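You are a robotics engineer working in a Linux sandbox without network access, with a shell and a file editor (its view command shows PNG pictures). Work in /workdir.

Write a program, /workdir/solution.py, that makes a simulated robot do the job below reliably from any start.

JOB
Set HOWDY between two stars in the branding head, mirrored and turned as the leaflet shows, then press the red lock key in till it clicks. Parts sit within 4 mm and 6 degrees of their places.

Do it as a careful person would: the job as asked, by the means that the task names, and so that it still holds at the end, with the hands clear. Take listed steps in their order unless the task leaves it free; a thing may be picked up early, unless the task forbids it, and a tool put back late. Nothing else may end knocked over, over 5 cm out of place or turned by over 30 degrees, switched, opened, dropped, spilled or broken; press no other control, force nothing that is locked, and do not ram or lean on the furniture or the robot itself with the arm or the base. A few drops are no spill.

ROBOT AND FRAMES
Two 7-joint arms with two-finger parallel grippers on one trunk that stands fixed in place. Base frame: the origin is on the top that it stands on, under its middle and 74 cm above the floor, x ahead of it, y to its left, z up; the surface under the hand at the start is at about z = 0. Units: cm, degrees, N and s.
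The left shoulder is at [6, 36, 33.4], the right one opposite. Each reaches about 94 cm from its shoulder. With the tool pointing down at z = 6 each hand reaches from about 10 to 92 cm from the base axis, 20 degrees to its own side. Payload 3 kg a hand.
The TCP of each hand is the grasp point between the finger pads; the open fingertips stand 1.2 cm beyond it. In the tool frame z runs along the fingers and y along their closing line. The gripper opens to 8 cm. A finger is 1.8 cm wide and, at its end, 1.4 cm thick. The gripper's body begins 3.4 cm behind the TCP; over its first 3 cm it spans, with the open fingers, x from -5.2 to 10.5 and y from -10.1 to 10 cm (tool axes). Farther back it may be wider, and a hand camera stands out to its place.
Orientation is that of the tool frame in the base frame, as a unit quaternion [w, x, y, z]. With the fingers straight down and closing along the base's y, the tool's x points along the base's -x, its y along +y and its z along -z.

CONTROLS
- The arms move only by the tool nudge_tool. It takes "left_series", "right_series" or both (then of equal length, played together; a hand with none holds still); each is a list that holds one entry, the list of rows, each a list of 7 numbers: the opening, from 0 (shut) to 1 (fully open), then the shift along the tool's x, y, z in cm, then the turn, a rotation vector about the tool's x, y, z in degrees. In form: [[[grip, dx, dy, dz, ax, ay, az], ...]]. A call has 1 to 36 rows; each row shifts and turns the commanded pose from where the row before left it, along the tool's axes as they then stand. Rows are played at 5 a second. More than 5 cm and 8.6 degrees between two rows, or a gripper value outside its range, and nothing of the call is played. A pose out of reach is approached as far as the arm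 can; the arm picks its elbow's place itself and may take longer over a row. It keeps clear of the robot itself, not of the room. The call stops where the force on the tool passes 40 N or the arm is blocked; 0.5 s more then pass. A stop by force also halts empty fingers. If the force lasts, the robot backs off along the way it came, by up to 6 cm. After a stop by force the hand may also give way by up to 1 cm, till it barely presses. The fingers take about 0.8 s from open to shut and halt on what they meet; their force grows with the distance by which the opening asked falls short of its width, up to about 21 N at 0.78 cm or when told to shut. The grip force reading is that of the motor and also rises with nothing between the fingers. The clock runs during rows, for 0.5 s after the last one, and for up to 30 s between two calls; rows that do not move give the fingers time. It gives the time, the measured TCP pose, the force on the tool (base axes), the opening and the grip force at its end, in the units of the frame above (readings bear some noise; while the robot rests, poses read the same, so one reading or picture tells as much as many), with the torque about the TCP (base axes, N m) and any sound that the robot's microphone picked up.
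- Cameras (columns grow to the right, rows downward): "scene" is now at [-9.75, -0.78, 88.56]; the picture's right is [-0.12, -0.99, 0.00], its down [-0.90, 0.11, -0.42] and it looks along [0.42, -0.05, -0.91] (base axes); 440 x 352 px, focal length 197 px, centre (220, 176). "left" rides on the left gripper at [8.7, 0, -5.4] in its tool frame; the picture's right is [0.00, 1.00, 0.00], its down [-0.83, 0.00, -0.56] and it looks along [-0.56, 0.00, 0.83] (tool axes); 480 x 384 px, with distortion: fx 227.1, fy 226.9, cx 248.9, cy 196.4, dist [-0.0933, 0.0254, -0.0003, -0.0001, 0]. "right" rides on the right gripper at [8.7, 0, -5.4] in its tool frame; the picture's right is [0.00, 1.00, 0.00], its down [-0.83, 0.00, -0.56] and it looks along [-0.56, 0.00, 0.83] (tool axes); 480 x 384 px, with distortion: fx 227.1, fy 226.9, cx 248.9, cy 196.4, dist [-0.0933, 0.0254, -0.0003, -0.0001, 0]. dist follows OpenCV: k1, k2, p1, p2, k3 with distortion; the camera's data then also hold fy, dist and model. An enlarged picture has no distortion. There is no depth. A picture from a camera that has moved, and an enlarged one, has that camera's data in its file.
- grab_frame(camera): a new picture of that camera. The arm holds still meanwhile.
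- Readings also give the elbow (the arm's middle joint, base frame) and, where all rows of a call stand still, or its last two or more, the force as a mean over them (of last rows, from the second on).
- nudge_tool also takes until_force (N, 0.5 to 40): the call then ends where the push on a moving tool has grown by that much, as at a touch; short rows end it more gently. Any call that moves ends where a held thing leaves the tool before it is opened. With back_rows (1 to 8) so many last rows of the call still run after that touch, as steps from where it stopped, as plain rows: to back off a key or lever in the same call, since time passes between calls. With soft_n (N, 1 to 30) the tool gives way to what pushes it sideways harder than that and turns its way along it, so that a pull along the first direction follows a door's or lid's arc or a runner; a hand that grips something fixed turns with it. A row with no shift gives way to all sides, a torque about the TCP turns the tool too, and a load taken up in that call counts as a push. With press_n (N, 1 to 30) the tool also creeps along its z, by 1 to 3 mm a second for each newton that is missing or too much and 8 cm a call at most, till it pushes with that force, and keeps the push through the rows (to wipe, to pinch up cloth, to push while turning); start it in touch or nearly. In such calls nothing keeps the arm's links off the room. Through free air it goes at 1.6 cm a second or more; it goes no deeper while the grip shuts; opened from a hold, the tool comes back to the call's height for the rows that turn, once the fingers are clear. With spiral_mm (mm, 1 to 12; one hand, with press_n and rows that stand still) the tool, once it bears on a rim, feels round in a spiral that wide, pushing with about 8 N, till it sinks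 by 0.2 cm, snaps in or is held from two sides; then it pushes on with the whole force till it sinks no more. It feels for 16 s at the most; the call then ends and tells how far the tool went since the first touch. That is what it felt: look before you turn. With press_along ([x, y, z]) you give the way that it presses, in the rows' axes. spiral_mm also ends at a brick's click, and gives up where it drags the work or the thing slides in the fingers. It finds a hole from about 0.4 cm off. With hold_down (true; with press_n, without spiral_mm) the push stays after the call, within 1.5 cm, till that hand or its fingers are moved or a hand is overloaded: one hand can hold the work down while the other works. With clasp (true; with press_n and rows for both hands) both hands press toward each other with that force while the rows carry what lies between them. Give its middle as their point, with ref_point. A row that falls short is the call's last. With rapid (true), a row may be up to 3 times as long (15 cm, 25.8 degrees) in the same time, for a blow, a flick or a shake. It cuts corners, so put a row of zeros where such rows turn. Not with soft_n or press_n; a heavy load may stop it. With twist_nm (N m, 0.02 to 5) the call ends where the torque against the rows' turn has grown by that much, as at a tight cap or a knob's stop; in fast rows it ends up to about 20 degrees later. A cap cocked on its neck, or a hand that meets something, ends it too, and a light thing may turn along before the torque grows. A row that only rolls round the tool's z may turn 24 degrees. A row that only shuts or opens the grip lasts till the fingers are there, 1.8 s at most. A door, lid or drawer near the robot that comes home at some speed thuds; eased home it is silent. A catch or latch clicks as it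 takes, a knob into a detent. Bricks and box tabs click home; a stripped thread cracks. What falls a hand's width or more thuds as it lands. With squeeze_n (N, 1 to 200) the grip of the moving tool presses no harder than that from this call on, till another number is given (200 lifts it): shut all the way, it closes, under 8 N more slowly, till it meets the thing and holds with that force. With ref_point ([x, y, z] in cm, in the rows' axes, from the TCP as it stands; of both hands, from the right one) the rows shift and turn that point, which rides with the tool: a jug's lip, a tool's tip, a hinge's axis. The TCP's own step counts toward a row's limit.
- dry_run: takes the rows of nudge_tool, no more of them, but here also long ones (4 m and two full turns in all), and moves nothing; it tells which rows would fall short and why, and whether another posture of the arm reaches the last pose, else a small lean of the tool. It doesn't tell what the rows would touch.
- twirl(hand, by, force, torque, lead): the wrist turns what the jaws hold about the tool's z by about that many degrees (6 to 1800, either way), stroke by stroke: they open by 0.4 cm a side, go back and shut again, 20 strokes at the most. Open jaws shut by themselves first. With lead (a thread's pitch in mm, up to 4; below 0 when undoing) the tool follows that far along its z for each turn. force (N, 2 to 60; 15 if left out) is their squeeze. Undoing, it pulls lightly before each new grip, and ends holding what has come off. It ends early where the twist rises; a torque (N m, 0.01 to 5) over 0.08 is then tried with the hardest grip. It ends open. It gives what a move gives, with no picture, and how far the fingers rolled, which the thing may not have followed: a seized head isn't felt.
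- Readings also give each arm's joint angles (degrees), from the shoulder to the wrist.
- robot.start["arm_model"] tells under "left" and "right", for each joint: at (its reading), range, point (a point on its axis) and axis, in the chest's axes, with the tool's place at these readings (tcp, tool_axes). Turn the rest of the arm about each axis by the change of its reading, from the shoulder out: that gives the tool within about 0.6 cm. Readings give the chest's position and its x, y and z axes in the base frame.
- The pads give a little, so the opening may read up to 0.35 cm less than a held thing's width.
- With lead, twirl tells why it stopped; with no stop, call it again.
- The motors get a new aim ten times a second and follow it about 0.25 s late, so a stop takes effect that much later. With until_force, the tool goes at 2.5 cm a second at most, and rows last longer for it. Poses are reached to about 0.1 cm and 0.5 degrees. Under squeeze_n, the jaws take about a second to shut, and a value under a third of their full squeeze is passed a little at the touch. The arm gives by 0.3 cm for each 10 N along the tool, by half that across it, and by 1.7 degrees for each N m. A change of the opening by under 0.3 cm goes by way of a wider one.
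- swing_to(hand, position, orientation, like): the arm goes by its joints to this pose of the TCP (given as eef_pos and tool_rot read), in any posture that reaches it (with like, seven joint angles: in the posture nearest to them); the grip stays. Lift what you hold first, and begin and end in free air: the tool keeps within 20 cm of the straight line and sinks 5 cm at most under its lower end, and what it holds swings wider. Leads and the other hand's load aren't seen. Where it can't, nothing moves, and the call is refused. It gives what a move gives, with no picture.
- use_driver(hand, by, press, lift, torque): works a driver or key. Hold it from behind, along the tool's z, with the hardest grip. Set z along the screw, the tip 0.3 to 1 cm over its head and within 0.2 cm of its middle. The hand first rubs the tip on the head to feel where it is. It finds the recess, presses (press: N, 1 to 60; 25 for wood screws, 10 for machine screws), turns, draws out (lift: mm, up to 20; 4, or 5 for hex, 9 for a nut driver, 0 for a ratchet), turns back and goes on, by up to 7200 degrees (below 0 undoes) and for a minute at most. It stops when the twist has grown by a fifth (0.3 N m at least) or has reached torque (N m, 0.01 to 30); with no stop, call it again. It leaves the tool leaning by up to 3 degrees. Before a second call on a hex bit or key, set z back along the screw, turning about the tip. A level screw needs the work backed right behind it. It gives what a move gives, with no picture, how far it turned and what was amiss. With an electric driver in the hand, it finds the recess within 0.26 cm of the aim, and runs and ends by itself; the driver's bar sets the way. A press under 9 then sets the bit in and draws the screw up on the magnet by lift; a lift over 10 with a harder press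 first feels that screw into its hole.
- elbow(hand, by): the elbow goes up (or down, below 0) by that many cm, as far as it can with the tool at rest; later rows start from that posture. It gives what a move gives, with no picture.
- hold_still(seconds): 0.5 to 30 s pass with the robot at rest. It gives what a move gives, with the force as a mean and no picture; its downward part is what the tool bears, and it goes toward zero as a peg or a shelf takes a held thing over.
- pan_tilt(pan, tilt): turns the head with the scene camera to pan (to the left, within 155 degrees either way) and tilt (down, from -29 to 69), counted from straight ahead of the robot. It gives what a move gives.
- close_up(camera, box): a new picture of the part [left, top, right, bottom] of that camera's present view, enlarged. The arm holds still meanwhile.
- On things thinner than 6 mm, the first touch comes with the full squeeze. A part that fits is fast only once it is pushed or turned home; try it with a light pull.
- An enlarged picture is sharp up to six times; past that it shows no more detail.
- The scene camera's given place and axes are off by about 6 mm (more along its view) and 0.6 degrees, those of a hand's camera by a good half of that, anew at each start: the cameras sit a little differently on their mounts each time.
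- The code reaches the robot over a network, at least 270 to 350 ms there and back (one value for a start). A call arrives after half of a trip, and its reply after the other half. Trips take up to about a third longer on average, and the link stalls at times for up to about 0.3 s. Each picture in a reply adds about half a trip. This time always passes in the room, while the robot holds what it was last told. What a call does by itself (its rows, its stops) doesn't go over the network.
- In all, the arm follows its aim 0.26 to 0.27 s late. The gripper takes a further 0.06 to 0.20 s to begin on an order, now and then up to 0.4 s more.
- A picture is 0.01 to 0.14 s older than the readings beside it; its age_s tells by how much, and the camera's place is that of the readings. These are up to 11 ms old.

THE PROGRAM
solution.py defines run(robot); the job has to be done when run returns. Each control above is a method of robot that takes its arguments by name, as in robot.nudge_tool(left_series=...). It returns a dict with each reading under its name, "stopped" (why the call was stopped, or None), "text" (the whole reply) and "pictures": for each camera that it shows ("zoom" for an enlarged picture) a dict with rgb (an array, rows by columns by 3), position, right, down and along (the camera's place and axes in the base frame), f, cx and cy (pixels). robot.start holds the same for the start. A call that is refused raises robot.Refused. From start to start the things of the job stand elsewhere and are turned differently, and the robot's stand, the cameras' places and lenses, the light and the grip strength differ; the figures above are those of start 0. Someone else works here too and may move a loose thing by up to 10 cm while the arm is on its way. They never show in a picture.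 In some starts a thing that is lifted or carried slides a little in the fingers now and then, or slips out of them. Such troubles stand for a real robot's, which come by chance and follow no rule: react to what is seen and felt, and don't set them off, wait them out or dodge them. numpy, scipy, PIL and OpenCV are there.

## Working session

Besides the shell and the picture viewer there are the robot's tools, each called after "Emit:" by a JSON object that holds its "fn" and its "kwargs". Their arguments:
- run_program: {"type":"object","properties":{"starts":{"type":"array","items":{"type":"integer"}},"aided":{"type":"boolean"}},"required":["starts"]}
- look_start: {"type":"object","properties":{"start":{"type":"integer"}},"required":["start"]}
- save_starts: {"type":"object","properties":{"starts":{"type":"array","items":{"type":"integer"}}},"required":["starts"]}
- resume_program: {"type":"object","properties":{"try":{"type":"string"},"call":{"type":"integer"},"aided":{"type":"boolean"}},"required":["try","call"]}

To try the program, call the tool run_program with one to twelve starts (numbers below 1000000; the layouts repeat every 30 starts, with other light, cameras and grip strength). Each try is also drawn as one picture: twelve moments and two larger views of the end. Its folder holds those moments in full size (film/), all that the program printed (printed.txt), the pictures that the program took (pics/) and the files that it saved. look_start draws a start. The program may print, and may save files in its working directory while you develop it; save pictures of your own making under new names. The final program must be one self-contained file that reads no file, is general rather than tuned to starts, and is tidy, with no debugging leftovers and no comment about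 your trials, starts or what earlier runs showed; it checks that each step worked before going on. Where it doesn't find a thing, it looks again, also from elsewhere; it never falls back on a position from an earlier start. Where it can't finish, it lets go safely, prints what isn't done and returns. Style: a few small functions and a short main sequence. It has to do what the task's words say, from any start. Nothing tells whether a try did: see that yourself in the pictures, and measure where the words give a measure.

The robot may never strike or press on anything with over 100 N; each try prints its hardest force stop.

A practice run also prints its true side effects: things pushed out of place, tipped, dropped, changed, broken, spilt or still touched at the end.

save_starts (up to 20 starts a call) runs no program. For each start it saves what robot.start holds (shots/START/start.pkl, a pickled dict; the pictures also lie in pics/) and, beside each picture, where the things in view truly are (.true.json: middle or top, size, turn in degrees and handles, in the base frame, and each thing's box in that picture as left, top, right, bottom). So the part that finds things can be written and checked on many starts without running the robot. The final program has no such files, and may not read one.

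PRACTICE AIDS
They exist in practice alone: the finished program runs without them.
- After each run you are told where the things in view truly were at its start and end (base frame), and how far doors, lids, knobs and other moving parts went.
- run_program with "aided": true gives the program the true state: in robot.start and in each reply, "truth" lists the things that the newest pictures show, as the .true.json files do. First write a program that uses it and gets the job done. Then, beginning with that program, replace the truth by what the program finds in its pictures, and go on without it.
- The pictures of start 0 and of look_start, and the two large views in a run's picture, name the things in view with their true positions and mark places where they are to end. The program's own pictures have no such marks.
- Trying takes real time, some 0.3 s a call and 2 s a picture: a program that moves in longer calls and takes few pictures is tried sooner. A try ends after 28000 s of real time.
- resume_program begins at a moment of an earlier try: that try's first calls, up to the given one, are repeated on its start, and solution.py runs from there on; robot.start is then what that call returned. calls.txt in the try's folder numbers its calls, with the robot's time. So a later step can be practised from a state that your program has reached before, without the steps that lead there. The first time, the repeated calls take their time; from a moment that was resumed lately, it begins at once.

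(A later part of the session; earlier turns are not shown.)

```bash
cd /workdir; cat p_fit.py p_survey.py p_plan.py
```

```text
# ---------------------------------------------------------------- fitting shapes to pictures

FINE = (0.1, 0.05, 0.03)
SURE, LIKELY, DOUBT = 0.76, 0.6, 0.1
PLAIN = 'O'  # with its face down, this type stands for any block of about a type's size
KEY_LEVELS = [(-1.7, (0.3, 0.1)), (-1, 0), (1.48, 0), (1.7, 0.22)]


def solid_edges(size, levels):
    """The edges of a block that is inset so much at each height, as both ends and both faces' normals."""
    rings = np.array([np.c_[CORNERS * (size[:2] / 2 - inset), np.full(4, z)] for z, inset in levels])
    ahead, lid = np.roll(rings, -1, 1), np.tile((0, 0, 1), (1, 4, 1))
    sides = np.cross(ahead[:-1] - rings[:-1], rings[1:] - rings[:-1])
    faces = np.vstack([-lid, sides, lid])
    edges = np.vstack([np.stack([rings, ahead, faces[:-1], faces[1:]], 2),
                       np.stack([rings[:-1], rings[1:], sides, np.roll(sides, 1, 1)], 2)])
    return list(edges.reshape(-1, 4, 3))


def flat_edges(corners, z):
    return [[(*a, z), (*b, z), (0, 0, 1), (0, 0, 1)] for a, b in zip(corners, np.roll(corners, 1, 0))]


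@cache
def outline(kind):
    """The edges of a thing in short pieces: each with its middle, its extent and its two faces' normals."""
    if kind == 'head':
        edges = solid_edges(HEAD, [(0, 0), (HEAD[2], 0)]) + flat_edges(CORNERS * (7.58, 1.11), HEAD[2])
    elif kind == 'key':
        edges = solid_edges(Part(kind, UPRIGHT).size, KEY_LEVELS)
    else:
        edges = solid_edges(Part(kind, UPRIGHT).size, [(-1.15, 0), (1, 0)])
        letter = draw_face(kind)[0].astype(np.uint8)
        for line in cv2.findContours(letter, cv2.RETR_LIST, cv2.CHAIN_APPROX_NONE)[0]:
            edges += flat_edges((cv2.approxPolyDP(line, 2.5, True)[:, 0] - (len(letter) - 1) / 2) / 120, 1.15)
    pieces = []
    for start, end, *normals in np.array(edges):
        count = int(np.ceil(norm(end - start) / (0.6 if kind == 'head' else 0.3)))
        pieces += [(start + (end - start) * (k + 0.5) / count, (end - start) / count, *normals) for k in range(count)]
    return np.array(pieces)


def edge_scorer(view, pieces, frame, smear):
    """A function that tells how well a thing's edges lie on the picture's, for many frames near the given one."""
    facing = (pieces[:, 2:] * (apply(inv(frame), [view.eye]) - pieces[:, 0])[:, None]).sum(2).max(1) > 0
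    points, extents = np.swapaxes(pieces[facing & (view.inset(apply(frame, pieces[:, 0])) > 3), :2], 0, 1)
    along = (view.project(apply(frame, points + extents)) - view.project(apply(frame, points))) @ (1, 1j)
    doubled = -along ** 2 / (np.abs(along) * np.abs(along).sum() + 1e-9)
    weights = np.column_stack([doubled.real, doubled.imag]).ravel()
    field = view.edges(np.clip(round(smear * view.scale(frame[:3, 3])), 1, 30))

    def score(frames):
        if len(points) < 8:
            return np.zeros(len(frames))
        return sample(field, view.project(apply(frames, points))).reshape(len(frames), -1) @ weights
    return score


def fit(views, pieces, place, spread, smears=(0.2, *FINE), count=160):
    """The numbers for which place(numbers, view) lays a thing's edges best on the pictures', and each one's score."""
    spread = np.array(spread, float)
    trials = RANDOM.normal(size=(count, len(spread)))
    mean = np.zeros((1, len(spread)))
    for smear in smears:
        scorers = [(edge_scorer(view, pieces, place(mean * spread, view)[0], smear), view) for view in views]
        for _ in range(len(spread)):
            scores = np.mean([score(place(trials * spread, view)) for score, view in scorers], 0)
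            best = trials[np.argsort(0.004 * (trials ** 2).sum(1) - scores)[:count // 7]]
            mean = best.mean(0, keepdims=True)
            scatter = 1.5 * np.cov(best.T) + (smear / 4) ** 2 * np.eye(len(spread))
            trials = RANDOM.multivariate_normal(mean[0], scatter, count)
    return mean * spread, np.array([score(place(mean * spread, view))[0] for score, view in scorers])


def fit_frame(views, pieces, frame, spread, axes=UPRIGHT, **options):
    """A thing's frame, searched for by shifts and turns of about that spread in those axes, and its score."""
    pivot = shift(*frame[:3, 3] - axes[:3, 3]) @ axes
    free = np.eye(6)[np.nonzero(spread)]

    def place(numbers, _=None):
        return pivot @ motion(numbers @ free) @ inv(pivot) @ frame

    numbers, scores = fit(views, pieces, place, free @ spread, **options)
    return place(numbers)[0], scores.mean()


def best_fit(views, guesses, tilt=0):
    """Of several guesses at a part, the one that fits the pictures best, and its score."""
    def refined(part, *spread, seen=views, **options):
        frame, score = fit_frame(seen, outline(part.kind), part.frame, spread, **options)
        return Part(part.kind, frame), score

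    if not guesses:
        return None, 0
    part, _ = max((refined(guess, 0.3, 0.3, 0.3, tilt, tilt, 4 + tilt / 2) for guess in guesses), key=itemgetter(1))
    if np.abs(part.frame[2, :3]).max() > 0.997:
        floor = FLOORS[np.abs(part.middle[2] - part.height / 2 - FLOORS).argmin()]
        part, _ = refined(part.levelled().on(floor), 0.15, 0.15, 0, 0, 0, 1.5, smears=FINE)
    return part, np.mean([refined(part, 0.05, 0.05, 0, 0, 0, 0, seen=[view], smears=FINE)[1] for view in views])


def around(point, reach):
    steps = np.arange(-reach, reach + 0.1, 0.2)
    return lattice(steps + point[0], steps + point[1], 2)


def search(views, kinds, attitudes, places):
    """Parts of these kinds in these attitudes, each resting at the place where its edges lie best; the best first."""
    moves, found = motion([(x, y, floor, 0, 0, 0) for x, y, _ in places for floor in FLOORS]), []
    for kind, attitude in product(sorted(set(kinds)), attitudes):
        frames = moves @ Part(kind, shift(*-attitude[:3, 3]) @ attitude).on(0).frame
        scores = sum(edge_scorer(view, outline(kind), frames.mean(0), 0.2)(frames) for view in views)
        found.append((Part(kind, frames[scores.argmax()]), scores.max()))
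    return [part for part, _ in sorted(found, key=itemgetter(1), reverse=True)]


def turned(yaws, attitudes):
    return [turn('z', yaw) @ attitude for yaw, attitude in product(yaws, attitudes)]


def legible_types(views, block):
    """Guesses at the type that fills a block's frame, from the best readings of its faces."""
    read = []
    for view, side in product(views, SIDES):
        plane = block @ side @ shift(z=1.1)
        sight = view.eye - plane[:3, 3]
        if sight @ plane[:3, 2] > 0.3 * norm(sight):
            part, match = read_face(view, plane, 0.7, 90)
            if match > 0.77 and (plane[2, 2] > 0.9 or part.kind in ORDER):
                read.append((part, match))
    parts = [part for part, _ in sorted(read, key=itemgetter(1), reverse=True)[:3]]
    rings = [part.frame for part in parts if part.kind in 'DO'][:2]
    return parts + [Part('O', ring @ turn('z', angle)) for ring in rings for angle in (0, 90)]


def level_part(views, places, kinds):
    """The key, or a type that can be read, that rests flat at one of the places, and its score."""
    if 'key' in kinds:
        return best_fit(views, search(views, kinds, turned(range(0, 180, 12), SIDES), places)[:6])
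    block = search(views, [PLAIN], turned(range(0, 90, 10), [FACE_DOWN]), places)[0]
    return best_fit(views, legible_types(views, block.frame))


def tumbled_part(views, places, kinds):
    """The part at one of the places, however it leans, and its score. Unread, it is taken for one of the kinds."""
    leaning = [turn('x', tilt) @ FACE_DOWN for tilt in range(-45, 45, 15)]
    blocks = search(views, [PLAIN], turned(range(0, 180, 12), leaning), places)[:2]
    blocks = [fit_frame(views, outline(PLAIN), block.frame, (0.2, 0.2, 0.2, 8, 8, 8))[0] for block in blocks]
    attitudes = [block @ side @ turn('z', yaw) for block in blocks for side in SIDES for yaw in range(0, 360, 90)]
    guessed = best_fit(views, search(views, kinds, attitudes, around(blocks[0][:3, 3], 0.6))[:8], 8)
    read = best_fit(views, legible_types(views, blocks[0]), 8)
    return read if read[1] > guessed[1] - DOUBT else guessed

# ---------------------------------------------------------------- survey of the table

def map_cells(height):
    return np.dstack([*np.indices(MAP_SHAPE) / MAP_SCALE + MAP_CORNER[:, None, None], np.full(MAP_SHAPE, height)])


def mosaic(views, images, height):
    """A map of the table at a height, each cell from the picture that has it nearest to its middle."""
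    cells = map_cells(height)
    insets = np.array([view.inset(cells) for view in views])
    layers = np.array([sample(image, view.project(cells)) for view, image in zip(views, images)])
    return layers[(insets.argmax(0), *np.indices(MAP_SHAPE))] * (insets.max(0) > 0)[..., None]


def find_shape(tones, patches, angles):
    """The frame on a map at which rectangles (x, y, length, width, weights of the tones) fit best."""
    best, half = (-np.inf, None), 26 * MAP_SCALE
    padded = cv2.copyMakeBorder(tones, half, half, half, half, cv2.BORDER_CONSTANT)
    for angle in angles:
        pattern = np.zeros((2 * half + 1, 2 * half + 1, 3), np.float32)
        for x, y, length, width, weights in patches:
            corners = ((x, y) + CORNERS * (length, width) / 2) @ turn('z', angle)[:2, :2].T
            cv2.fillPoly(pattern, [np.round(corners[:, ::-1] * MAP_SCALE + half).astype(np.int32)], weights)
        scores = cv2.matchTemplate(padded, pattern, cv2.TM_CCORR) / np.abs(pattern).sum()
        cell = np.unravel_index(scores.argmax(), scores.shape)
        if scores.max() > best[0]:
            best = scores.max(), shift(*MAP_CORNER + np.divide(cell, MAP_SCALE)) @ turn('z', angle)
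    return best[1]


def level_tones(view):
    return blur(view.tones, 1.2) - np.median(view.tones[::4, ::4], (0, 1))


def find_head(views):
    """The head is a dark block with a red handle."""
    tones = np.clip(mosaic(views, map(level_tones, views), HEAD[2]), np.float32((-0.1, -0.4, -0.4)), 0.4)
    shape = [(0, 0, 20.4, 8, (0, 1, 1)), (0, 0, *HEAD[:2], (-1, -0.6, -0.6)), (0, 13.2, 2.4, 9, (0, 2, 0))]
    rough = find_shape(tones, shape, range(0, 360, 15))
    return find_shape(tones, shape, bearing(rough[:, 0]) + np.arange(-8, 9, 2))


def find_leaflet(views):
    """The middle of the front edge of the leaflet, which is pale and stands at the back."""
    tones = np.clip(mosaic(views, map(level_tones, views), 0), -0.5, 0.5)
    tones[:(42 - MAP_CORNER[0]) * MAP_SCALE] = 0
    shape = [(0, 0.3, 48, 3.6, (-0.5, 1, 0)), (0, 1.1, 42, 2, (0.5, -1, 0))]
    return find_shape(tones, shape, range(-106, -73, 2))


def larger_than(mask, area):
    """The connected pieces of a map that cover more than so many square cm."""
    pieces, _ = label(mask)
    return mask & (np.bincount(pieces.ravel()) > area * MAP_SCALE ** 2)[pieces]


def bare_table(views):
    """A map of how far each cell is from any sharp edge, with boards and the like filled in."""
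    slopes = np.full(MAP_SHAPE, -1.0)
    for view in views:
        smooth = blur(view.tones, 1.6) * np.float32((1, 2.5, 1.5))
        slope = cv2.dilate(np.hypot(*np.gradient(smooth, axis=(0, 1))).max(2), np.ones((3, 3)))
        cells = map_cells(BOARD_TOP)
        slopes = np.maximum(slopes, np.where(view.inset(cells) > 0, sample(slope, view.project(cells)), -1))
    taken = larger_than((slopes > 0.05) | (slopes < 0), 2.5)
    table = larger_than(distance_transform_edt(~taken) > MAP_SCALE, 300)
    return distance_transform_edt(np.pad(table, 1))[1:-1, 1:-1] / MAP_SCALE + table


def spots(view):
    """Points at which something of a type's size stands out, each with its excess of the three tones and the view."""
    middle = view.meet(np.array(view.grey.shape[::-1]) / 2, 2)
    scale = view.scale(middle)
    coded = np.clip(128 + 60 * level_tones(view), 0, 255).astype(np.uint8)
    excess = (coded.astype(np.float32) - cv2.medianBlur(coded, round(3 * scale) * 2 + 1)) / 60
    odd = blur(norm(excess * np.float32((0.6, 1.5, 1.5)), axis=2), 0.55 * scale)
    peaks = np.argwhere((odd == cv2.dilate(odd, np.ones((round(2 * scale),) * 2))) & (odd > 0.16))
    excess = blur(excess, 0.45 * scale)
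    return [(view.meet(peak[::-1], 2), excess[tuple(peak)], view) for peak in peaks]



# ---------------------------------------------------------------- planning

PAD = lattice(np.linspace(-0.8, 0.8, 7), 0, np.linspace(-0.4, 1.15, 7))
LEANS = (0, 12, -12, 25, -25, -32, 38, -38, 44, 50, 56)
LIMITS = (3.5, 5, 8, 13)


@dataclass
class Way:
    """One carry: the arm, the tool's frame in the part's, the part's goal, the postures above both ends."""
    cost: float
    arm: Arm
    grip: np.ndarray
    goal: np.ndarray
    above_start: np.ndarray
    above_goal: np.ndarray


def fingers(opening):
    """Points on the edges of both fingers, in the tool's frame."""
    slope = [lattice((-1, 0, 1), 1.4 - 0.65 * z, z) for z in (-0.7, -1.35, -2)]
    one = np.vstack([lattice((-0.9, 0, 0.9), (0, 0.7, 1.4), (FINGERTIP, 0)), *slope])
    one[:, 1] += opening / 2
    return np.vstack([one, one * (1, -1, 1)])


def grips(part, skews):
    """Grips across the part, square to its sides or skew by these angles, in its frame, and their costs."""
    found, frame = [], part.frame
    for axis, skew, flip in product(np.argsort(np.abs(frame[2, :3]))[:2], skews, (0, 180)):
        yaw = np.degrees(np.arctan2(-frame[0, axis], frame[1, axis]))
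        level = inv(frame) @ shift(*part.middle) @ turn('z', yaw + flip + skew)
        aside, awry = max(0.4, part.span(level[:3, 0]) / 2 - 0.8), abs(skew) / 10 + 12 * frame[2, axis] ** 2
        for lean, offset, depth in [*product(LEANS, (0, aside, -aside), (1.05, 1.5)), (0, 0, 0.42)]:
            tip = shift(offset, 0, part.height / 2 - depth + 0.9 * abs(np.sin(np.radians(lean))))
            grip = level @ tip @ tool_axes(0, lean) @ shift(z=-FINGERTIP)
            cover = np.mean(box_distance(apply(grip, PAD) * (1, 1, 1.07), UPRIGHT, part.size) < 0)
            if cover > 0.3 or depth < 1:
                found.append((awry + abs(lean) / 50 + abs(offset) / 4 + 1 - cover + 2 * (depth < 1), grip))
    return np.array([grip for _, grip in found]), np.array([cost for cost, _ in found])


def crowding(bench, tools, openings, floors):
    """A cost for how near the hand, at these frames and opened so wide, comes to things and to these floors."""
    tips, body = apply(tools, np.array([fingers(opening) for opening in openings])), apply(tools, HAND)
    gaps = [tips[..., 2] - np.reshape(floors, (-1, 1)), body[..., 2] - 0.2,
            np.maximum(bench.free_radius(body) - 1, body[..., 2] - bench.clutter_height(body))]
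    gaps += [box_distance(np.hstack([tips, body]), *box) for box in bench.low_boxes()]
    return strain(np.hstack(gaps).min(1), 0.12, 0.4)


def grip_crowding(bench, part, frames, held):
    """The crowding of the opened hand in these grips on the part at these frames."""
    floors = frames[..., 2, 3] - part.span(frames[..., 2, :3]) / 2
    return crowding(bench, frames @ held, part.span(held[:, :3, 1]) + PLAY, floors)


def one_of_each(tools, costs):
    """Of all tool frames that share their axes and about their place the cheapest one, by rising cost."""
    order = np.argsort(costs)[:np.isfinite(costs).sum()]
    keys = np.hstack([np.round(tools[:, :3, :3] * 20).reshape(-1, 9), np.round(tools[:, :2, 3] / 4)])
    return order[np.sort(np.unique(keys[order], axis=0, return_index=True)[1])]


def ways(bench, part, held, costs, goals, goal_costs, limit):
    """The carries within a limit of cost that bring the part to a goal in one of the grips; the cheapest first."""
    costs, found = costs + grip_crowding(bench, part, part.frame, held), []
    held, costs = held[costs < limit], costs[costs < limit]
    tools = goals[:, None] @ held
    for arm in bench.arms:
        starts, start_costs = arm.postures(part.frame @ held, HOVER)
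        totals = goal_costs[:, None] + costs + start_costs + 0.4 * arm.parked
        to, by = np.nonzero((tools[..., 2, 2] < -0.55) & (totals < limit))
        if len(to):
            totals = totals[to, by] + grip_crowding(bench, part, goals[to], held[by])
            best = one_of_each(tools[to, by], totals)[:150]
            to, by = to[best], by[best]
            ends, end_costs = arm.postures(tools[to, by], HOVER, 3 if len(best) < 50 else 1)
            found += map(Way, totals[best] + end_costs, repeat(arm), held[by], goals[to], starts[by], ends)
    return sorted((way for way in found if way.cost < limit), key=lambda way: way.cost)


def ways_to_slot(bench, part, limit):
    """The carries to the part's slot, with the fingers across the channel and about upright."""
    held, costs = grips(part, [0])
    costs[(np.abs(held[:, 1, 1]) < 0.9) | (held[:, 2, 2] > -0.88)] = np.inf
    slots = bench.slots(part.kind)
    return ways(bench, part, held, costs, slots, np.zeros(len(slots)), limit)


def ways_to_table(bench, part, attitudes, limit):
    """The carries that leave the part on the bare table in one of the attitudes. It may tip the last bit."""
    goals, costs, tip = [], [], 4 if part.kind == 'key' else 8
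    for (x, y, radius), attitude, yaw in product(bench.free_spots(), attitudes, range(0, 360, 45)):
        tipped = attitude @ motion([0, 0, 0, *tip * np.cross(part.frame[2, :3], attitude[2, :3])])
        goals.append(Part(part.kind, shift(x, y) @ turn('z', yaw) @ tipped).on(0).frame)
        costs.append(3 * strain(radius, 0, 12))
    only_moved = abs(part.frame[2, 2] - attitudes[0][2, 2]) < 0.5
    held = grips(part, (0, 20, -20, 40, -40) if only_moved else [0])
    return ways(bench, part, *held, np.reshape(goals, (-1, 4, 4)), np.array(costs), limit + 1.5)


def plan(bench, part, carries, limit):
    """The first of so many carries that end in the part's slot and keep within a limit of cost, or None."""
    if carries == 1:
        return next(iter(ways_to_slot(bench, part, limit)), None)
    tried = set()
    for way in ways_to_table(bench, part, [UPRIGHT] if carries == 2 else LYING, limit):
        if len(tried) < 10 and way.goal.tobytes() not in tried:
            tried.add(way.goal.tobytes())
            if plan(bench, Part(part.kind, way.goal).levelled().on(0), carries - 1, limit):
                return way
    return None


def next_carry(bench, part, due):
    """The part's next carry, or None, and whether it ends in the slot. Easy carries go before few carries."""
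    up = part.frame[2, 2]
    if not due:
        return next(iter(ways_to_table(bench, part, [UPRIGHT] if up > 0.5 else LYING, LIMITS[-1])), None), False
    for limit, carries in product(LIMITS, (1, 2) if up > 0.999 else (2, 3) if up > -0.9 else [3]):
        if way := plan(bench, part, carries, limit):
            return way, carries == 1
    return None, False


def easiest(bench, tools, costs, purpose):
    """Of these tool frames the one that is easiest to sink to, with the arm and its posture above it."""
    options = [(cost + extra + arm.parked, tool, arm, posture) for arm in bench.arms
               for posture, cost, extra, tool in zip(*arm.postures(tools, HOVER), costs, tools)]
    cost, *best = min(options, key=itemgetter(0))
    if not np.isfinite(cost):
        raise Setback(f'no arm can reach {purpose}')
    return best


def touches(bench, part):
    """Frames for the shut fingertips on a part's top, and their costs."""
    top, choices = shift(z=part.height / 2) @ shift(*part.middle), lattice((0, -0.5, 0.5), (0, -0.5, 0.5), LEANS[:5])
    tools = np.array([top @ shift(x, y) @ tool_axes(yaw, lean) @ shift(0.9 * np.sign(lean), 0, -FINGERTIP)
                      for yaw in range(0, 360, 30) for x, y, lean in choices])
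    costs = np.tile(norm(choices / (0.7, 0.7, 25), axis=1), 12)
    return tools, costs + crowding(bench, tools, np.zeros(len(tools)), 0)


def way_out(bench, part):
    """A short level shift that takes a part away from what stands round it. Chance decides among equals."""
    moves = 3 * np.c_[ROUND[:-1], np.zeros(len(ROUND) - 1)]
    paths = part.middle + np.linspace(0, 1, 5)[:, None, None] * moves
    gaps = np.array([box_distance(paths, *box) for box in bench.low_boxes()])
    blocked = (gaps < np.minimum(gaps[:, :1], 1.7) - 0.1).any((0, 1))
    return moves[np.argmax(gaps[:, -1].min(0) - 10 * blocked + RANDOM.normal(0, 0.3, len(moves)))]
```

```bash
cd /workdir; cat p_look.py p_job.py; cat dev_log.py dev_drop.py
```

```text
# ---------------------------------------------------------------- looking about

CAMERA_TILT = 34


def in_sight(bench, eyes, point):
    """Whether neither an arm's foot nor a tall thing stands between each eye and the point."""
    lines = np.linspace(eyes, point, 12)[:-1]
    gaps = [box_distance(lines, *box) for box in bench.walls]
    for arm in bench.arms:
        gaps += [norm(lines - ball, axis=2) - radius for ball, radius in zip(arm.chain.balls(arm.home[None])[0, :6], RADII)]
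    return np.min(gaps, (0, 1)) > 0


def aim_camera(bench, arms, point, yaws, tilt, distances):
    """Bring a camera to the easiest of these views of a point. Gives its arm and yaw, or None."""
    choices, options = lattice(yaws, distances), []
    for arm in arms:
        tools = np.array([shift(*point) @ tool_axes(yaw, CAMERA_TILT - tilt) @ shift(*-apply(arm.mount, [(0, 0, far)])[0])
                          for yaw, far in choices])
        postures, costs = arm.postures(tools)
        costs += choices[:, 1] / 15 + 1.5 * arm.parked
        costs[~in_sight(bench, (tools @ arm.mount)[:, :3, 3], point)] = np.inf
        options += [(cost, arm, yaw, posture) for cost, (yaw, _), posture in zip(costs, choices, postures)]
    for cost, arm, yaw, posture in sorted(options, key=lambda option: option[0])[:3]:
        with suppress(Setback):
            if np.isfinite(cost):
                arm.swing(posture)
                return arm, yaw
    return None


def overview(bench):
    """Pictures of the whole table from high above, from slightly other places each time."""
    bench.walls[1:] = [(shift(70, 0, 13), (56, 200, 26))]
    views, aside = [], RANDOM.uniform(-3, 3)
    for arm in sorted(bench.arms, key=lambda arm: arm.parked):
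        for y in np.array([48, 24, 0]) * arm.side + aside:
            tool = shift(36, y, 42) @ tool_axes(0, 28) @ shift(*-arm.mount[:3, 3])
            postures, costs = arm.postures(tool[None])
            if np.isfinite(costs[0]):
                arm.swing(postures[0])
                arm.set_grip(8)
                views += [arm.look((x, y, 1), 35) for x in (20, 43)]
    return views


def calibrate(bench, arm):
    """Find how the camera truly sits on the hand, and where the head is, from several views of the head."""
    middle, along, views = (bench.head @ shift(z=HEAD[2]))[:3, 3], bearing(bench.head[:, 0]), []
    for yaw, tilt, far in ((0, 35, 19), (45, 10, 38), (90, 20, 24), (135, 25, 32), (180, 35, 19)):
        if aim_camera(bench, [arm], middle, along + yaw + np.array([-10, 0, 10]), tilt, [far, far + 4]):
            views.append(arm.look(middle, 22))

    def place(numbers, view):
        moved = motion(numbers[:, 6:] @ np.eye(6)[[0, 1, 5]])
        return view.frame @ inv(motion(numbers[:, :6])) @ inv(view.frame) @ bench.head @ moved

    spread = (0.3, 0.3, 0.6, 0.4, 0.4, 0.4, 0.5, 0.5, 2)
    numbers, scores = fit(views, outline('head'), place, spread, smears=(0.4, 0.2, *FINE), count=300)
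    if len(views) < 3 or scores.min() < 0.5:
        raise Setback(f'the {arm.name} camera did not see the head where it was expected')
    bench.head = bench.head @ motion(numbers[0, 6:] @ np.eye(6)[[0, 1, 5]])
    arm.correction, arm.calibrated = arm.correction @ motion(numbers[0, :6]), True


def walk_round(bench, point):
    """Slanting close pictures of a point from one side after the other."""
    yaws = np.arange(0, 360, 15) + RANDOM.uniform(0, 15)
    while len(yaws) and (aimed := aim_camera(bench, bench.arms, point, yaws, 48, (24, 30, 40, 55))):
        arm, yaw = aimed
        yaws = yaws[np.abs((yaws - yaw + 180) % 360 - 180) > 40]
        yield arm.look(point, 9)


def inspect(bench, point, reach, kinds):
    """The part within reach of a point that is not known yet, or None. The kinds are those looked for."""
    places, views, part, score = around(point, reach), [], None, 0
    places = places[bench.is_vacant(places, 1.3)]
    for view in walk_round(bench, point) if len(places) else ():
        views.append(view)
        if len(views) > 1:
            part, score = level_part(views, places, kinds)
            if score > SURE:
                break
    if len(views) > 1 and score <= SURE and bench.is_own_ground(point):
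        other, rival = tumbled_part(views, places, kinds)
        if rival > score + DOUBT:
            part, score = other, rival
    return part if score > LIKELY and bench.is_vacant(part.middle, 1.2) else None


def shows_top(view, part):
    """Whether a picture shows the key's red, or the type's own letter, where the part's top should be."""
    top = part.frame @ shift(z=part.size[2] / 2)
    if part.kind == 'key':
        return sample(level_tones(view), view.project(top[None, None, :3, 3]))[0, 0, 1] > 0.25
    read, match = read_face(view, top, 0.2, 360)
    return read.kind == part.kind and match > 0.75


def is_seated(views, kind, slot, within):
    """Whether the pictures show the top of such a part in that slot."""
    top = outline(kind)[outline(kind)[:, 0, 2] > 0.9]
    frame, score = fit_frame(views, top, slot, (0.2, 0.1, 0.15, 0, 0, 2), slot)
    way, twist = gap(slot, frame)
    in_place = score > 0.5 and norm(way[:2]) < within and abs(way[2]) < 0.5 and norm(twist) < 5
    return in_place and any(shows_top(view, Part(kind, frame)) for view in views)


def head_in(views, head, spread):
    """The head's frame as the pictures show it near the given one."""
    head, score = fit_frame(views, outline('head'), head, (spread, spread, 0, 0, 0, 4 * spread))
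    if score < 0.45:
        raise Setback('the head is not where it was')
    return head


def check_row(bench):
    """Look at the head from two sides, and count the parts that sit in their slots."""
    middle, views = (bench.head @ shift(z=HEAD[2]))[:3, 3], []
    for yaws in ((60, 90, 120), (-20, 0, 20, 160, 180, 200)):
        if aimed := aim_camera(bench, bench.arms, middle, bearing(bench.head[:, 0]) + np.array(yaws), 20, [26, 32]):
            views.append(aimed[0].look(middle, 21))
    bench.head, bench.seated = head_in(views, bench.head, 0.4), []
    for kind in ORDER:
        if not is_seated(views, kind, bench.slots(kind)[0], 0.45):
            break
        bench.seated.append(kind)


def missing(bench):
    kinds = list(ORDER[len(bench.seated):])
    for part in bench.loose:
        if part.kind in kinds:
            kinds.remove(part.kind)
    return kinds


def promising(bench, found, colour, least):
    """The spots of a colour, the likeliest first. Those by known parts or looked at in vain come late."""
    def promise(point, excess):
        vain = sum(norm(point - other) < 2 for other in bench.vain_looks)
        return excess + 0.4 * bench.is_own_ground(point) + 0.6 * bench.is_vacant(point, 2.4) - 0.15 * vain

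    ranked = sorted(((point, promise(point, excess @ colour)) for point, excess, _ in found
                     if excess @ colour > least), key=itemgetter(1), reverse=True)
    return [point for point, _ in ranked]


def list_parts(bench, views):
    """Read the standing types in the overview, then look closely at red and brassy spots till all is found."""
    found = [spot for view in views for spot in spots(view) if bench.may_hold_part(spot[0])]
    read = [read_face(view, shift(*point[:2], 2.7), 1.6) for point, _, view in found]
    bench.loose = []
    for part, match in sorted(read, key=itemgetter(1), reverse=True):
        if match > 0.84 and bench.is_vacant(part.middle, 1.6):
            bench.loose.append(part)
    for wanted, colour, least in ((['key'], (0, 1, 0), 0.4), (STROKES, (0, -1, 1), 0.06)):
        tried = []
        while (kinds := [kind for kind in missing(bench) if kind in wanted]) and len(tried) < 10:
            fresh = [p for p in promising(bench, found, colour, least) if all(norm(p - q) > 2 for q in tried)]
            if not fresh:
                break
            tried.append(fresh[0])
            if part := inspect(bench, fresh[0], 2.2, kinds):
                bench.loose.append(part)
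            else:
                bench.vain_looks.append(fresh[0])


def survey(bench):
    """Find the head, the leaflet, the bare table, the parts already set and those still loose."""
    views = overview(bench)
    first_time = bench.head is None
    bench.head, bench.leaflet, bench.clutter = find_head(views), find_leaflet(views), bare_table(views)
    if first_time:
        bench.centre_line = bench.head[1, 3]
    bench.walls[1:] = [bench.leaflet_box(2)]
    bench.walls += [(shift(50, bench.centre_line + side, 13), (40, 40, 26)) for side in (-80, 80)]
    for arm in sorted(bench.arms, key=lambda arm: arm.parked):
        if not arm.calibrated:
            calibrate(bench, arm)
    if not first_time:
        check_row(bench)
    list_parts(bench, views)


# ---------------------------------------------------------------- handling

def relocate(arm, part, grip, spread):
    """Correct a resting part's frame from a close picture by the hand that is about to grip it."""
    view = arm.look(part.middle, 7)
    frame, score = fit_frame([view], outline(part.kind), part.frame, (spread, spread, 0, 0, 0, 10 * spread))
    if score < 0.55:
        arm.balk(part.frame @ grip, f'does not see the {part.kind} where it was')
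    part.frame = frame


def check_hold(arm):
    if not arm.holds:
        raise Setback('the part slipped out of the fingers')


def take(part, way):
    """Home in on the part by sight, grip it and lift it."""
    arm, span = way.arm, part.span(way.grip[:3, 1])
    arm.swing(way.above_start)
    arm.set_grip(span + PLAY)
    for spread, height in ((0.25, 3), (0.12, 1.5)):
        relocate(arm, part, way.grip, spread)
        arm.settle(shift(z=height) @ part.frame @ way.grip, 0.1)
    arm.settle(part.frame @ way.grip, 0.1, step=0.4, slack=0.6)
    way.grip, arm.way_back = inv(part.frame) @ arm.tcp, (way.above_start, arm.tcp)
    if not part.size[np.abs(way.grip[:3, 1]) > 0.1].min() - 0.45 < arm.set_grip(0) < span + 0.3:
        arm.release()
        raise Setback(f'the fingers did not close on the {part.kind} as they should')
    arm.rise(HOVER)
    check_hold(arm)


def put_down(arm, above, tool):
    """Carry what the hand holds to a posture, lower it till it touches near that tool frame, and let go."""
    arm.swing(above)
    check_hold(arm)
    if arm.move(shift(z=2.5) @ tool, until_force=4):
        arm.move(shift(z=-0.5) @ tool, 0.2, until_force=2.5)
    arm.release()


def pull_clear(bench, part):
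    """Draw a part that the fingers cannot get round into the open, with the shut fingertips on its top."""
    tool, arm, posture = easiest(bench, *touches(bench, part), f'the {part.kind}')
    move = shift(*way_out(bench, part))
    arm.swing(posture)
    arm.set_grip(0)
    arm.settle(shift(z=0.8) @ tool, 0.1)
    arm.move(shift(z=-0.6) @ tool, 0.2, until_force=2.5)
    arm.move(move @ arm.tcp, 0.15, press_n=5)
    arm.rise(HOVER)
    return Part(part.kind, move @ part.frame)


def in_hand(arm, part, grip):
    """The tool's frame in that of the part which it holds in about that grip, as a picture shows it."""
    check_hold(arm)
    tool = arm.tcp
    expected = tool @ inv(grip)
    view = arm.look(expected[:3, 3], 6)
    frame, score = fit_frame([view], outline(part.kind), expected, (0.08, 0.08, 0.2, 0, 3, 0), tool)
    if score < 0.55:
        raise Setback(f'the {part.kind} does not sit in the fingers as it should')
    return inv(frame) @ tool


def enter(arm, part, planned, entry):
    """Line the part up over the channel and lower it in."""
    for aside in (0, 0.07, -0.07, 0.14, -0.14):
        for _ in range(2):
            grip = in_hand(arm, part, planned)
            arm.settle(entry @ shift(0, aside, 2.8) @ grip)
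        arm.move(entry @ shift(0, aside, 0.15) @ grip, 0.2, until_force=8)
        if (arm.tcp @ inv(grip))[2, 3] - entry[2, 3] < 0.45:
            return
        arm.rise(2)
    raise Setback(f'the {part.kind} does not go into the channel')


def seen_from_above(bench, arm, frame):
    """A frame that belongs to the head, as the camera of the hand above it shows it."""
    under = (arm.tcp @ arm.mount)[:3, 3] * (1, 1, 0) + (0, 0, HEAD[2])
    view = arm.look(0.4 * under + 0.6 * frame[:3, 3], 19)
    return head_in([view], bench.head, 0.1) @ inv(bench.head) @ frame


def seat(bench, part, way):
    """Set the held part into the channel, slide it against the row and see that it sits there."""
    arm, along = way.arm, bench.head[:3, 0] * (part.kind != 'key')
    arm.swing(way.above_goal)
    slot = seen_from_above(bench, arm, way.goal)
    enter(arm, part, way.grip, shift(*0.8 * along) @ slot)
    home = shift(*-1.2 * along) @ arm.tcp
    for _ in range(2):
        if arm.move(home, 0.06, until_force=6.5):
            break
    arm.release()
    if not is_seated([arm.look(slot[:3, 3], 7)], part.kind, slot, 0.35):
        raise Setback(f'the {part.kind} does not sit in its slot')


def next_part(bench):
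    """The part to handle now, and whether its slot is ready for it. What lies loose on the head goes first."""
    kind = ORDER[len(bench.seated)]
    strays = [part for part in bench.loose if part.kind in ORDER and bench.is_on_head(part)]
    strays.sort(key=lambda part: -part.middle @ bench.head[:3, 0])
    parts = strays + [part for part in bench.loose if part.kind == kind]
    if not parts:
        raise Setback(f'the {kind} was not found')
    bench.loose.remove(parts[0])
    return parts[0], parts[0].kind == kind and len(strays) < 2


def set_next(bench):
    """Set the next part of the row; one that lies badly is first stood up or moved to a better place."""
    part, due = next_part(bench)
    kind = part.kind
    for _ in range(6):
        part = inspect(bench, part.middle, 1.4, [kind])
        if not part or part.kind != kind:
            raise Setback(f'the {kind} is not where it was')
        way, last = next_carry(bench, part, due)
        if not way:
            part = pull_clear(bench, part)
            continue
        take(part, way)
        if last:
            seat(bench, part, way)
            bench.seated.append(kind)
            return
        put_down(way.arm, way.above_goal, way.goal @ way.grip)
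        part = Part(kind, way.goal)
        if not due:
            bench.loose.append(part)
            return
    raise Setback(f'the {kind} could not be stood up')


def clicked(bench):
    return any(word in arm.sounds for arm in bench.arms for word in ('snap', 'click'))


def lock(bench):
    """Press on the key with the shut fingertips till it clicks."""
    check_row(bench)
    if len(bench.seated) < len(ORDER):
        raise Setback('the row is not complete')
    top = bench.slots('key')[0] @ shift(z=1.7)
    tools = np.array([top @ tool_axes(yaw) @ shift(z=-FINGERTIP) for yaw in range(0, 360, 90)])
    tool, arm, posture = easiest(bench, tools, np.zeros(len(tools)), 'the key')
    arm.swing(posture)
    arm.set_grip(0)
    tool = seen_from_above(bench, arm, tool)
    arm.settle(shift(z=0.8) @ tool)
    for force in (8, 8, 10):
        arm.move(shift(z=-1.5) @ tool, 0.1, until_force=force)
        if clicked(bench):
            break
    arm.rise(HOVER)
    if not clicked(bench):
        raise Setback('the key did not click')


def clear_hands(bench):
    """Lift both hands out of the work, put back what they still hold and park them."""
    for arm in bench.arms:
        if not arm.parked:
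            arm.rise_to(37 if bench.head is None else 14)
        if arm.holds:
            put_down(arm, *arm.way_back)
    for arm in sorted(bench.arms, key=lambda arm: -arm.side * arm.tcp[1, 3]):
        if not arm.parked:
            arm.swing(arm.home)


def run(robot):
    bench = Bench(robot)
    for _ in range(ATTEMPTS):
        try:
            clear_hands(bench)
            survey(bench)
            while len(bench.seated) < len(ORDER):
                set_next(bench)
            lock(bench)
            break
        except (Setback, robot.Refused) as setback:
            print('Looking again, since', setback)
    with suppress(Setback, robot.Refused):
        clear_hands(bench)
    if clicked(bench) and len(bench.seated) == len(ORDER):
        print('Done: the row is set and the key has clicked.')
    else:
        print('Not done:', *(f'set the {kind},' for kind in ORDER[len(bench.seated):]), 'press the key home.')


# ---- dev only
import pickle, time, traceback
np.set_printoptions(precision=2,suppress=True,linewidth=170)
LOG=open('log.txt','w'); SHEET=[]; STATE={}; KEEP=[]
def log(*a):
    print('%5.0f'%max([x.state['time'] for x in STATE['b'].arms] if 'b' in STATE else [0]),*a,file=LOG,flush=True)
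def overlay(v,kind,frame,text):
    im=v.picture['rgb'].copy(); P=outline(kind) if isinstance(kind,str) else kind
    facing=(P[:,2:]*(apply(inv(frame),[v.eye])-P[:,0])[:,None]).sum(2).max(1)>0
    for u in np.clip(v.project(apply(frame,P[facing,0])),-999,999): cv2.circle(im,tuple(np.round(u*8).astype(int).tolist()),12,(0,255,255),-1,cv2.LINE_AA,3)
    im=cv2.resize(im,(260,208),interpolation=cv2.INTER_AREA); cv2.putText(im,text,(3,14),0,.45,(255,255,0),1,cv2.LINE_AA); SHEET.append(im)
def wrap(name,after=None,before=None,owner=None):
    f=getattr(owner,name) if owner else globals()[name]
    def g(*a,**k):
        if before: before(*a,**k)
        r=f(*a,**k)
        if after: after(r,*a,**k)
        return r
    setattr(owner,name,g) if owner else globals().__setitem__(name,g)
def who():
    return [s.name for s in traceback.extract_stack() if s.name not in('g','who','<lambda>','<listcomp>','ff','refined','<genexpr>')][-1]
def ff(r,views,kind,frame,spread,*a,**k):
    w=who()
    if w in('best_fit','tumbled_part'): return
    g=gap(frame,r[0]); log('  ',w,'s %.2f'%r[1],g[0],g[1].round(1),'#%d'%len(SHEET)); overlay(views[-1],kind,r[0],'%d %s %.2f'%(len(SHEET),w,r[1]))
    KEEP.append((w,[(v.picture,v.arm.correction) for v in views],kind,frame,spread,a,r))
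def bf(r,views,guesses,tilt=0):
    if not guesses: return
    log('   best_fit',len(views),len(guesses),r[0].kind,'s %.2f'%r[1],r[0].middle,r[0].frame[2,:3].round(1),'%.0f'%bearing(r[0].frame[:,0]),'#%d'%len(SHEET))
    overlay(views[-1],r[0].kind,r[0].frame,'%d insp %.2f'%(len(SHEET),r[1]))
    KEEP.append(('best_fit',[(v.picture,v.arm.correction) for v in views],[(g.kind,g.frame) for g in guesses],(r[0].kind,r[0].frame,r[1])))
def cal(r,views,_,place,spread,**k):
    if len(spread)==9:
        log('cal',r[0][0],r[1]); KEEP.append(('cal',[(v.picture,v.arm.correction) for v in views],STATE['b'].head,r))
        for v in views[::4]: overlay(v,'head',place(r[0],v)[0],'%d cal'%len(SHEET))
wrap('inspect',lambda r,b,p,reach,k:log('   inspect',p,reach,k,'->',r and r.kind))
def wr(b,p):
    for v in _wr(b,p):
        yield v
        STATE['last']=v
_wr=walk_round; walk_round=wr
wrap('shows_top',lambda r,v,p:r or log('   shows_top NO',p.kind))
wrap('fit_frame',ff); wrap('best_fit',bf); wrap('fit',cal)
wrap('__init__',lambda r,b,robot:STATE.update(b=b),owner=Bench)
wrap('overview',lambda r,b:KEEP.append(('tiles',[(v.picture,v.arm.name) for v in r])))
wrap('list_parts',lambda r,b,v:log('parts',[(p.kind,*p.middle[:2].round(1).tolist(),round(p.frame[2,2])) for p in b.loose],'seated',len(b.seated),'head',b.head[:2,3],'%.1f'%bearing(b.head[:,0])))
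wrap('next_carry',lambda r,b,p,due:r[0] and log('PLAN',p.kind,r[0].arm.name,'cost %.1f'%r[0].cost,'last',r[1],r[0].goal[:3,3],'lean %.0f'%np.degrees(np.arcsin((p.frame@r[0].grip)[2,0])),'grip',r[0].grip[:3,3],r[0].above_start.round()))
wrap('way_out',lambda r,b,p:log('PULL',p.kind,p.middle,r))
def mv(r,a,goal,step=3,**k):
    if a.state['stopped'] or step<0.3: log('     move',a.name,k,'step',step,'left',goal[:3,3]-a.tcp[:3,3],'F',a.read('wrist_force'),str(a.state['stopped'])[:40],a.state.get('heard') or '')
wrap('move',mv,owner=Arm)
wrap('set_grip',lambda r,a,o:log('     grip',r) if o==0 else 0,owner=Arm)
wrap('call',lambda r,a,c,**k:log('HEARD',c,a.state['heard']) if a.state.get('heard') else 0,owner=Arm)
wrap('__init__',lambda r,s,*a:log('SETBACK',*a),owner=Setback)
def sw(r,a,goal):
    d=np.abs(a.joints-goal).max()
    if d>15: log('   swing off by %.0f'%d,a.joints.round(),goal.round())
wrap('swing',sw,owner=Arm)
_run=run
def run(robot):
    t0=time.time()
    try: _run(robot)
    except Exception: print(traceback.format_exc()[-900:])
    print('real %.0f s, sim %.0f s'%(time.time()-t0,max(a.state['time'] for a in STATE['b'].arms)))
    for n in range(0,len(SHEET),36):
        I=SHEET[n:n+36]; I=I+[I[0]*0]*(-len(I)%6); cv2.imwrite('sheet%d.jpg'%(n//36),np.vstack([np.hstack(I[i:i+6]) for i in range(0,len(I),6)])[...,::-1])
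    for k in KEEP:
        for pic,_ in k[1]:
            if isinstance(pic['rgb'],np.ndarray) and pic['rgb'].ndim==3: pic['rgb']=cv2.imencode('.jpg',pic['rgb'],[1,95])[1]
    pickle.dump(KEEP,open('keep.pkl','wb'))


# ---- dev only: drop held parts in awkward places, to practise the recovery
DROPS={}
def drop_target(b,name,rng,part):
    L=sum(map(WIDTHS.get,b.seated))-7.5; H=b.head; sgn=rng.choice([-1,1])
    if name=='wedge': return H@shift(L+1+rng.uniform(.3,1),sgn*.35,4.9)@turn('x',sgn*rng.uniform(30,42))@turn('z',rng.choice([90,-90]))
    if name=='channel': return H@shift(min(6,L+rng.uniform(2,4)),0,5.2)@turn('y',sgn*48)
    if name=='head': return H@shift(rng.uniform(L+1,7),rng.uniform(-1.5,1.5),7)@turn('z',rng.uniform(0,360))@turn('x',rng.uniform(-20,20))
    if name=='leaflet': return b.leaflet@shift(rng.choice([-1,1])*rng.uniform(8,19),-0.9,3.2)@turn('x',rng.uniform(5,35))@turn('z',rng.uniform(0,360))
    if name=='shaft': return H@shift(sgn*1.9,rng.uniform(4.3,7),3.4)@turn('z',rng.uniform(0,360))@turn('x',rng.uniform(-30,30))
    if name=='grip': return H@shift(sgn*2.6,rng.uniform(10,15),3.6)@turn('z',rng.uniform(0,360))@turn('x',rng.uniform(-30,30))
    if name=='side': return H@shift(rng.uniform(-7,7),-3.9,3.6)@turn('z',rng.uniform(0,360))@turn('x',rng.uniform(-30,30))
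    if name=='decoy':
        p=[q for q in b.loose if q.kind in 'AEL']; p=p[rng.integers(len(p))]
        return shift(*p.middle)@turn('z',rng.uniform(0,360))@shift(2.6,0,2.0)@turn('z',rng.uniform(0,360))
    if name=='end': return H@shift(sgn*10.4,rng.uniform(-2,2),3.6)@turn('z',rng.uniform(0,360))@turn('x',rng.uniform(-30,30))
ATTEMPTS=11
NAMES=['wedge','leaflet','shaft','head','wedge','grip','channel','leaflet','shaft','end','side','wedge','decoy']
_take=take
def take(part,way):
    _take(part,way); b=STATE['b']; n=len(b.seated)
    if not DROPS:
        seed=int(abs(b.arms[0].robot.start['left_eef_pos'][0])*100+abs(b.arms[0].robot.start['right_eef_pos'][1])*100); rng=np.random.default_rng(seed); k=seed%len(NAMES)
        DROPS.update(rng=rng,todo={int(i):NAMES[(k+j)%len(NAMES)] for j,i in enumerate(sorted(rng.choice(8,3,replace=False)))})
    if n in DROPS['todo'] and part.frame[2,2]>.9:
        name=DROPS['todo'].pop(n); rng=DROPS['rng']; arm=way.arm
        goals=np.array([drop_target(b,name,rng,part) for _ in range(90)]); tools=goals@way.grip
        postures,costs=arm.postures(tools,HOVER); costs[tools[:,2,2]>-.6]=np.inf; costs[apply(tools,HAND)[...,2].min(1)<4.1]=np.inf
        i=np.argmin(np.where(costs<5,0,costs))
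        if not np.isfinite(costs[i]): log('DROP not possible',name); return
        arm.swing(postures[i]); arm.move(shift(z=1)@tools[i],until_force=3) and arm.move(tools[i],.3,until_force=2.5)
        arm.set_grip(min(8,float(arm.read('gripper_width'))+1.5)); arm.rise(HOVER)
        log('DROP',name,part.kind,goals[i][:3,3]); print('DROP',name,part.kind,goals[i][:3,3])
        raise Setback('dev drop')
```

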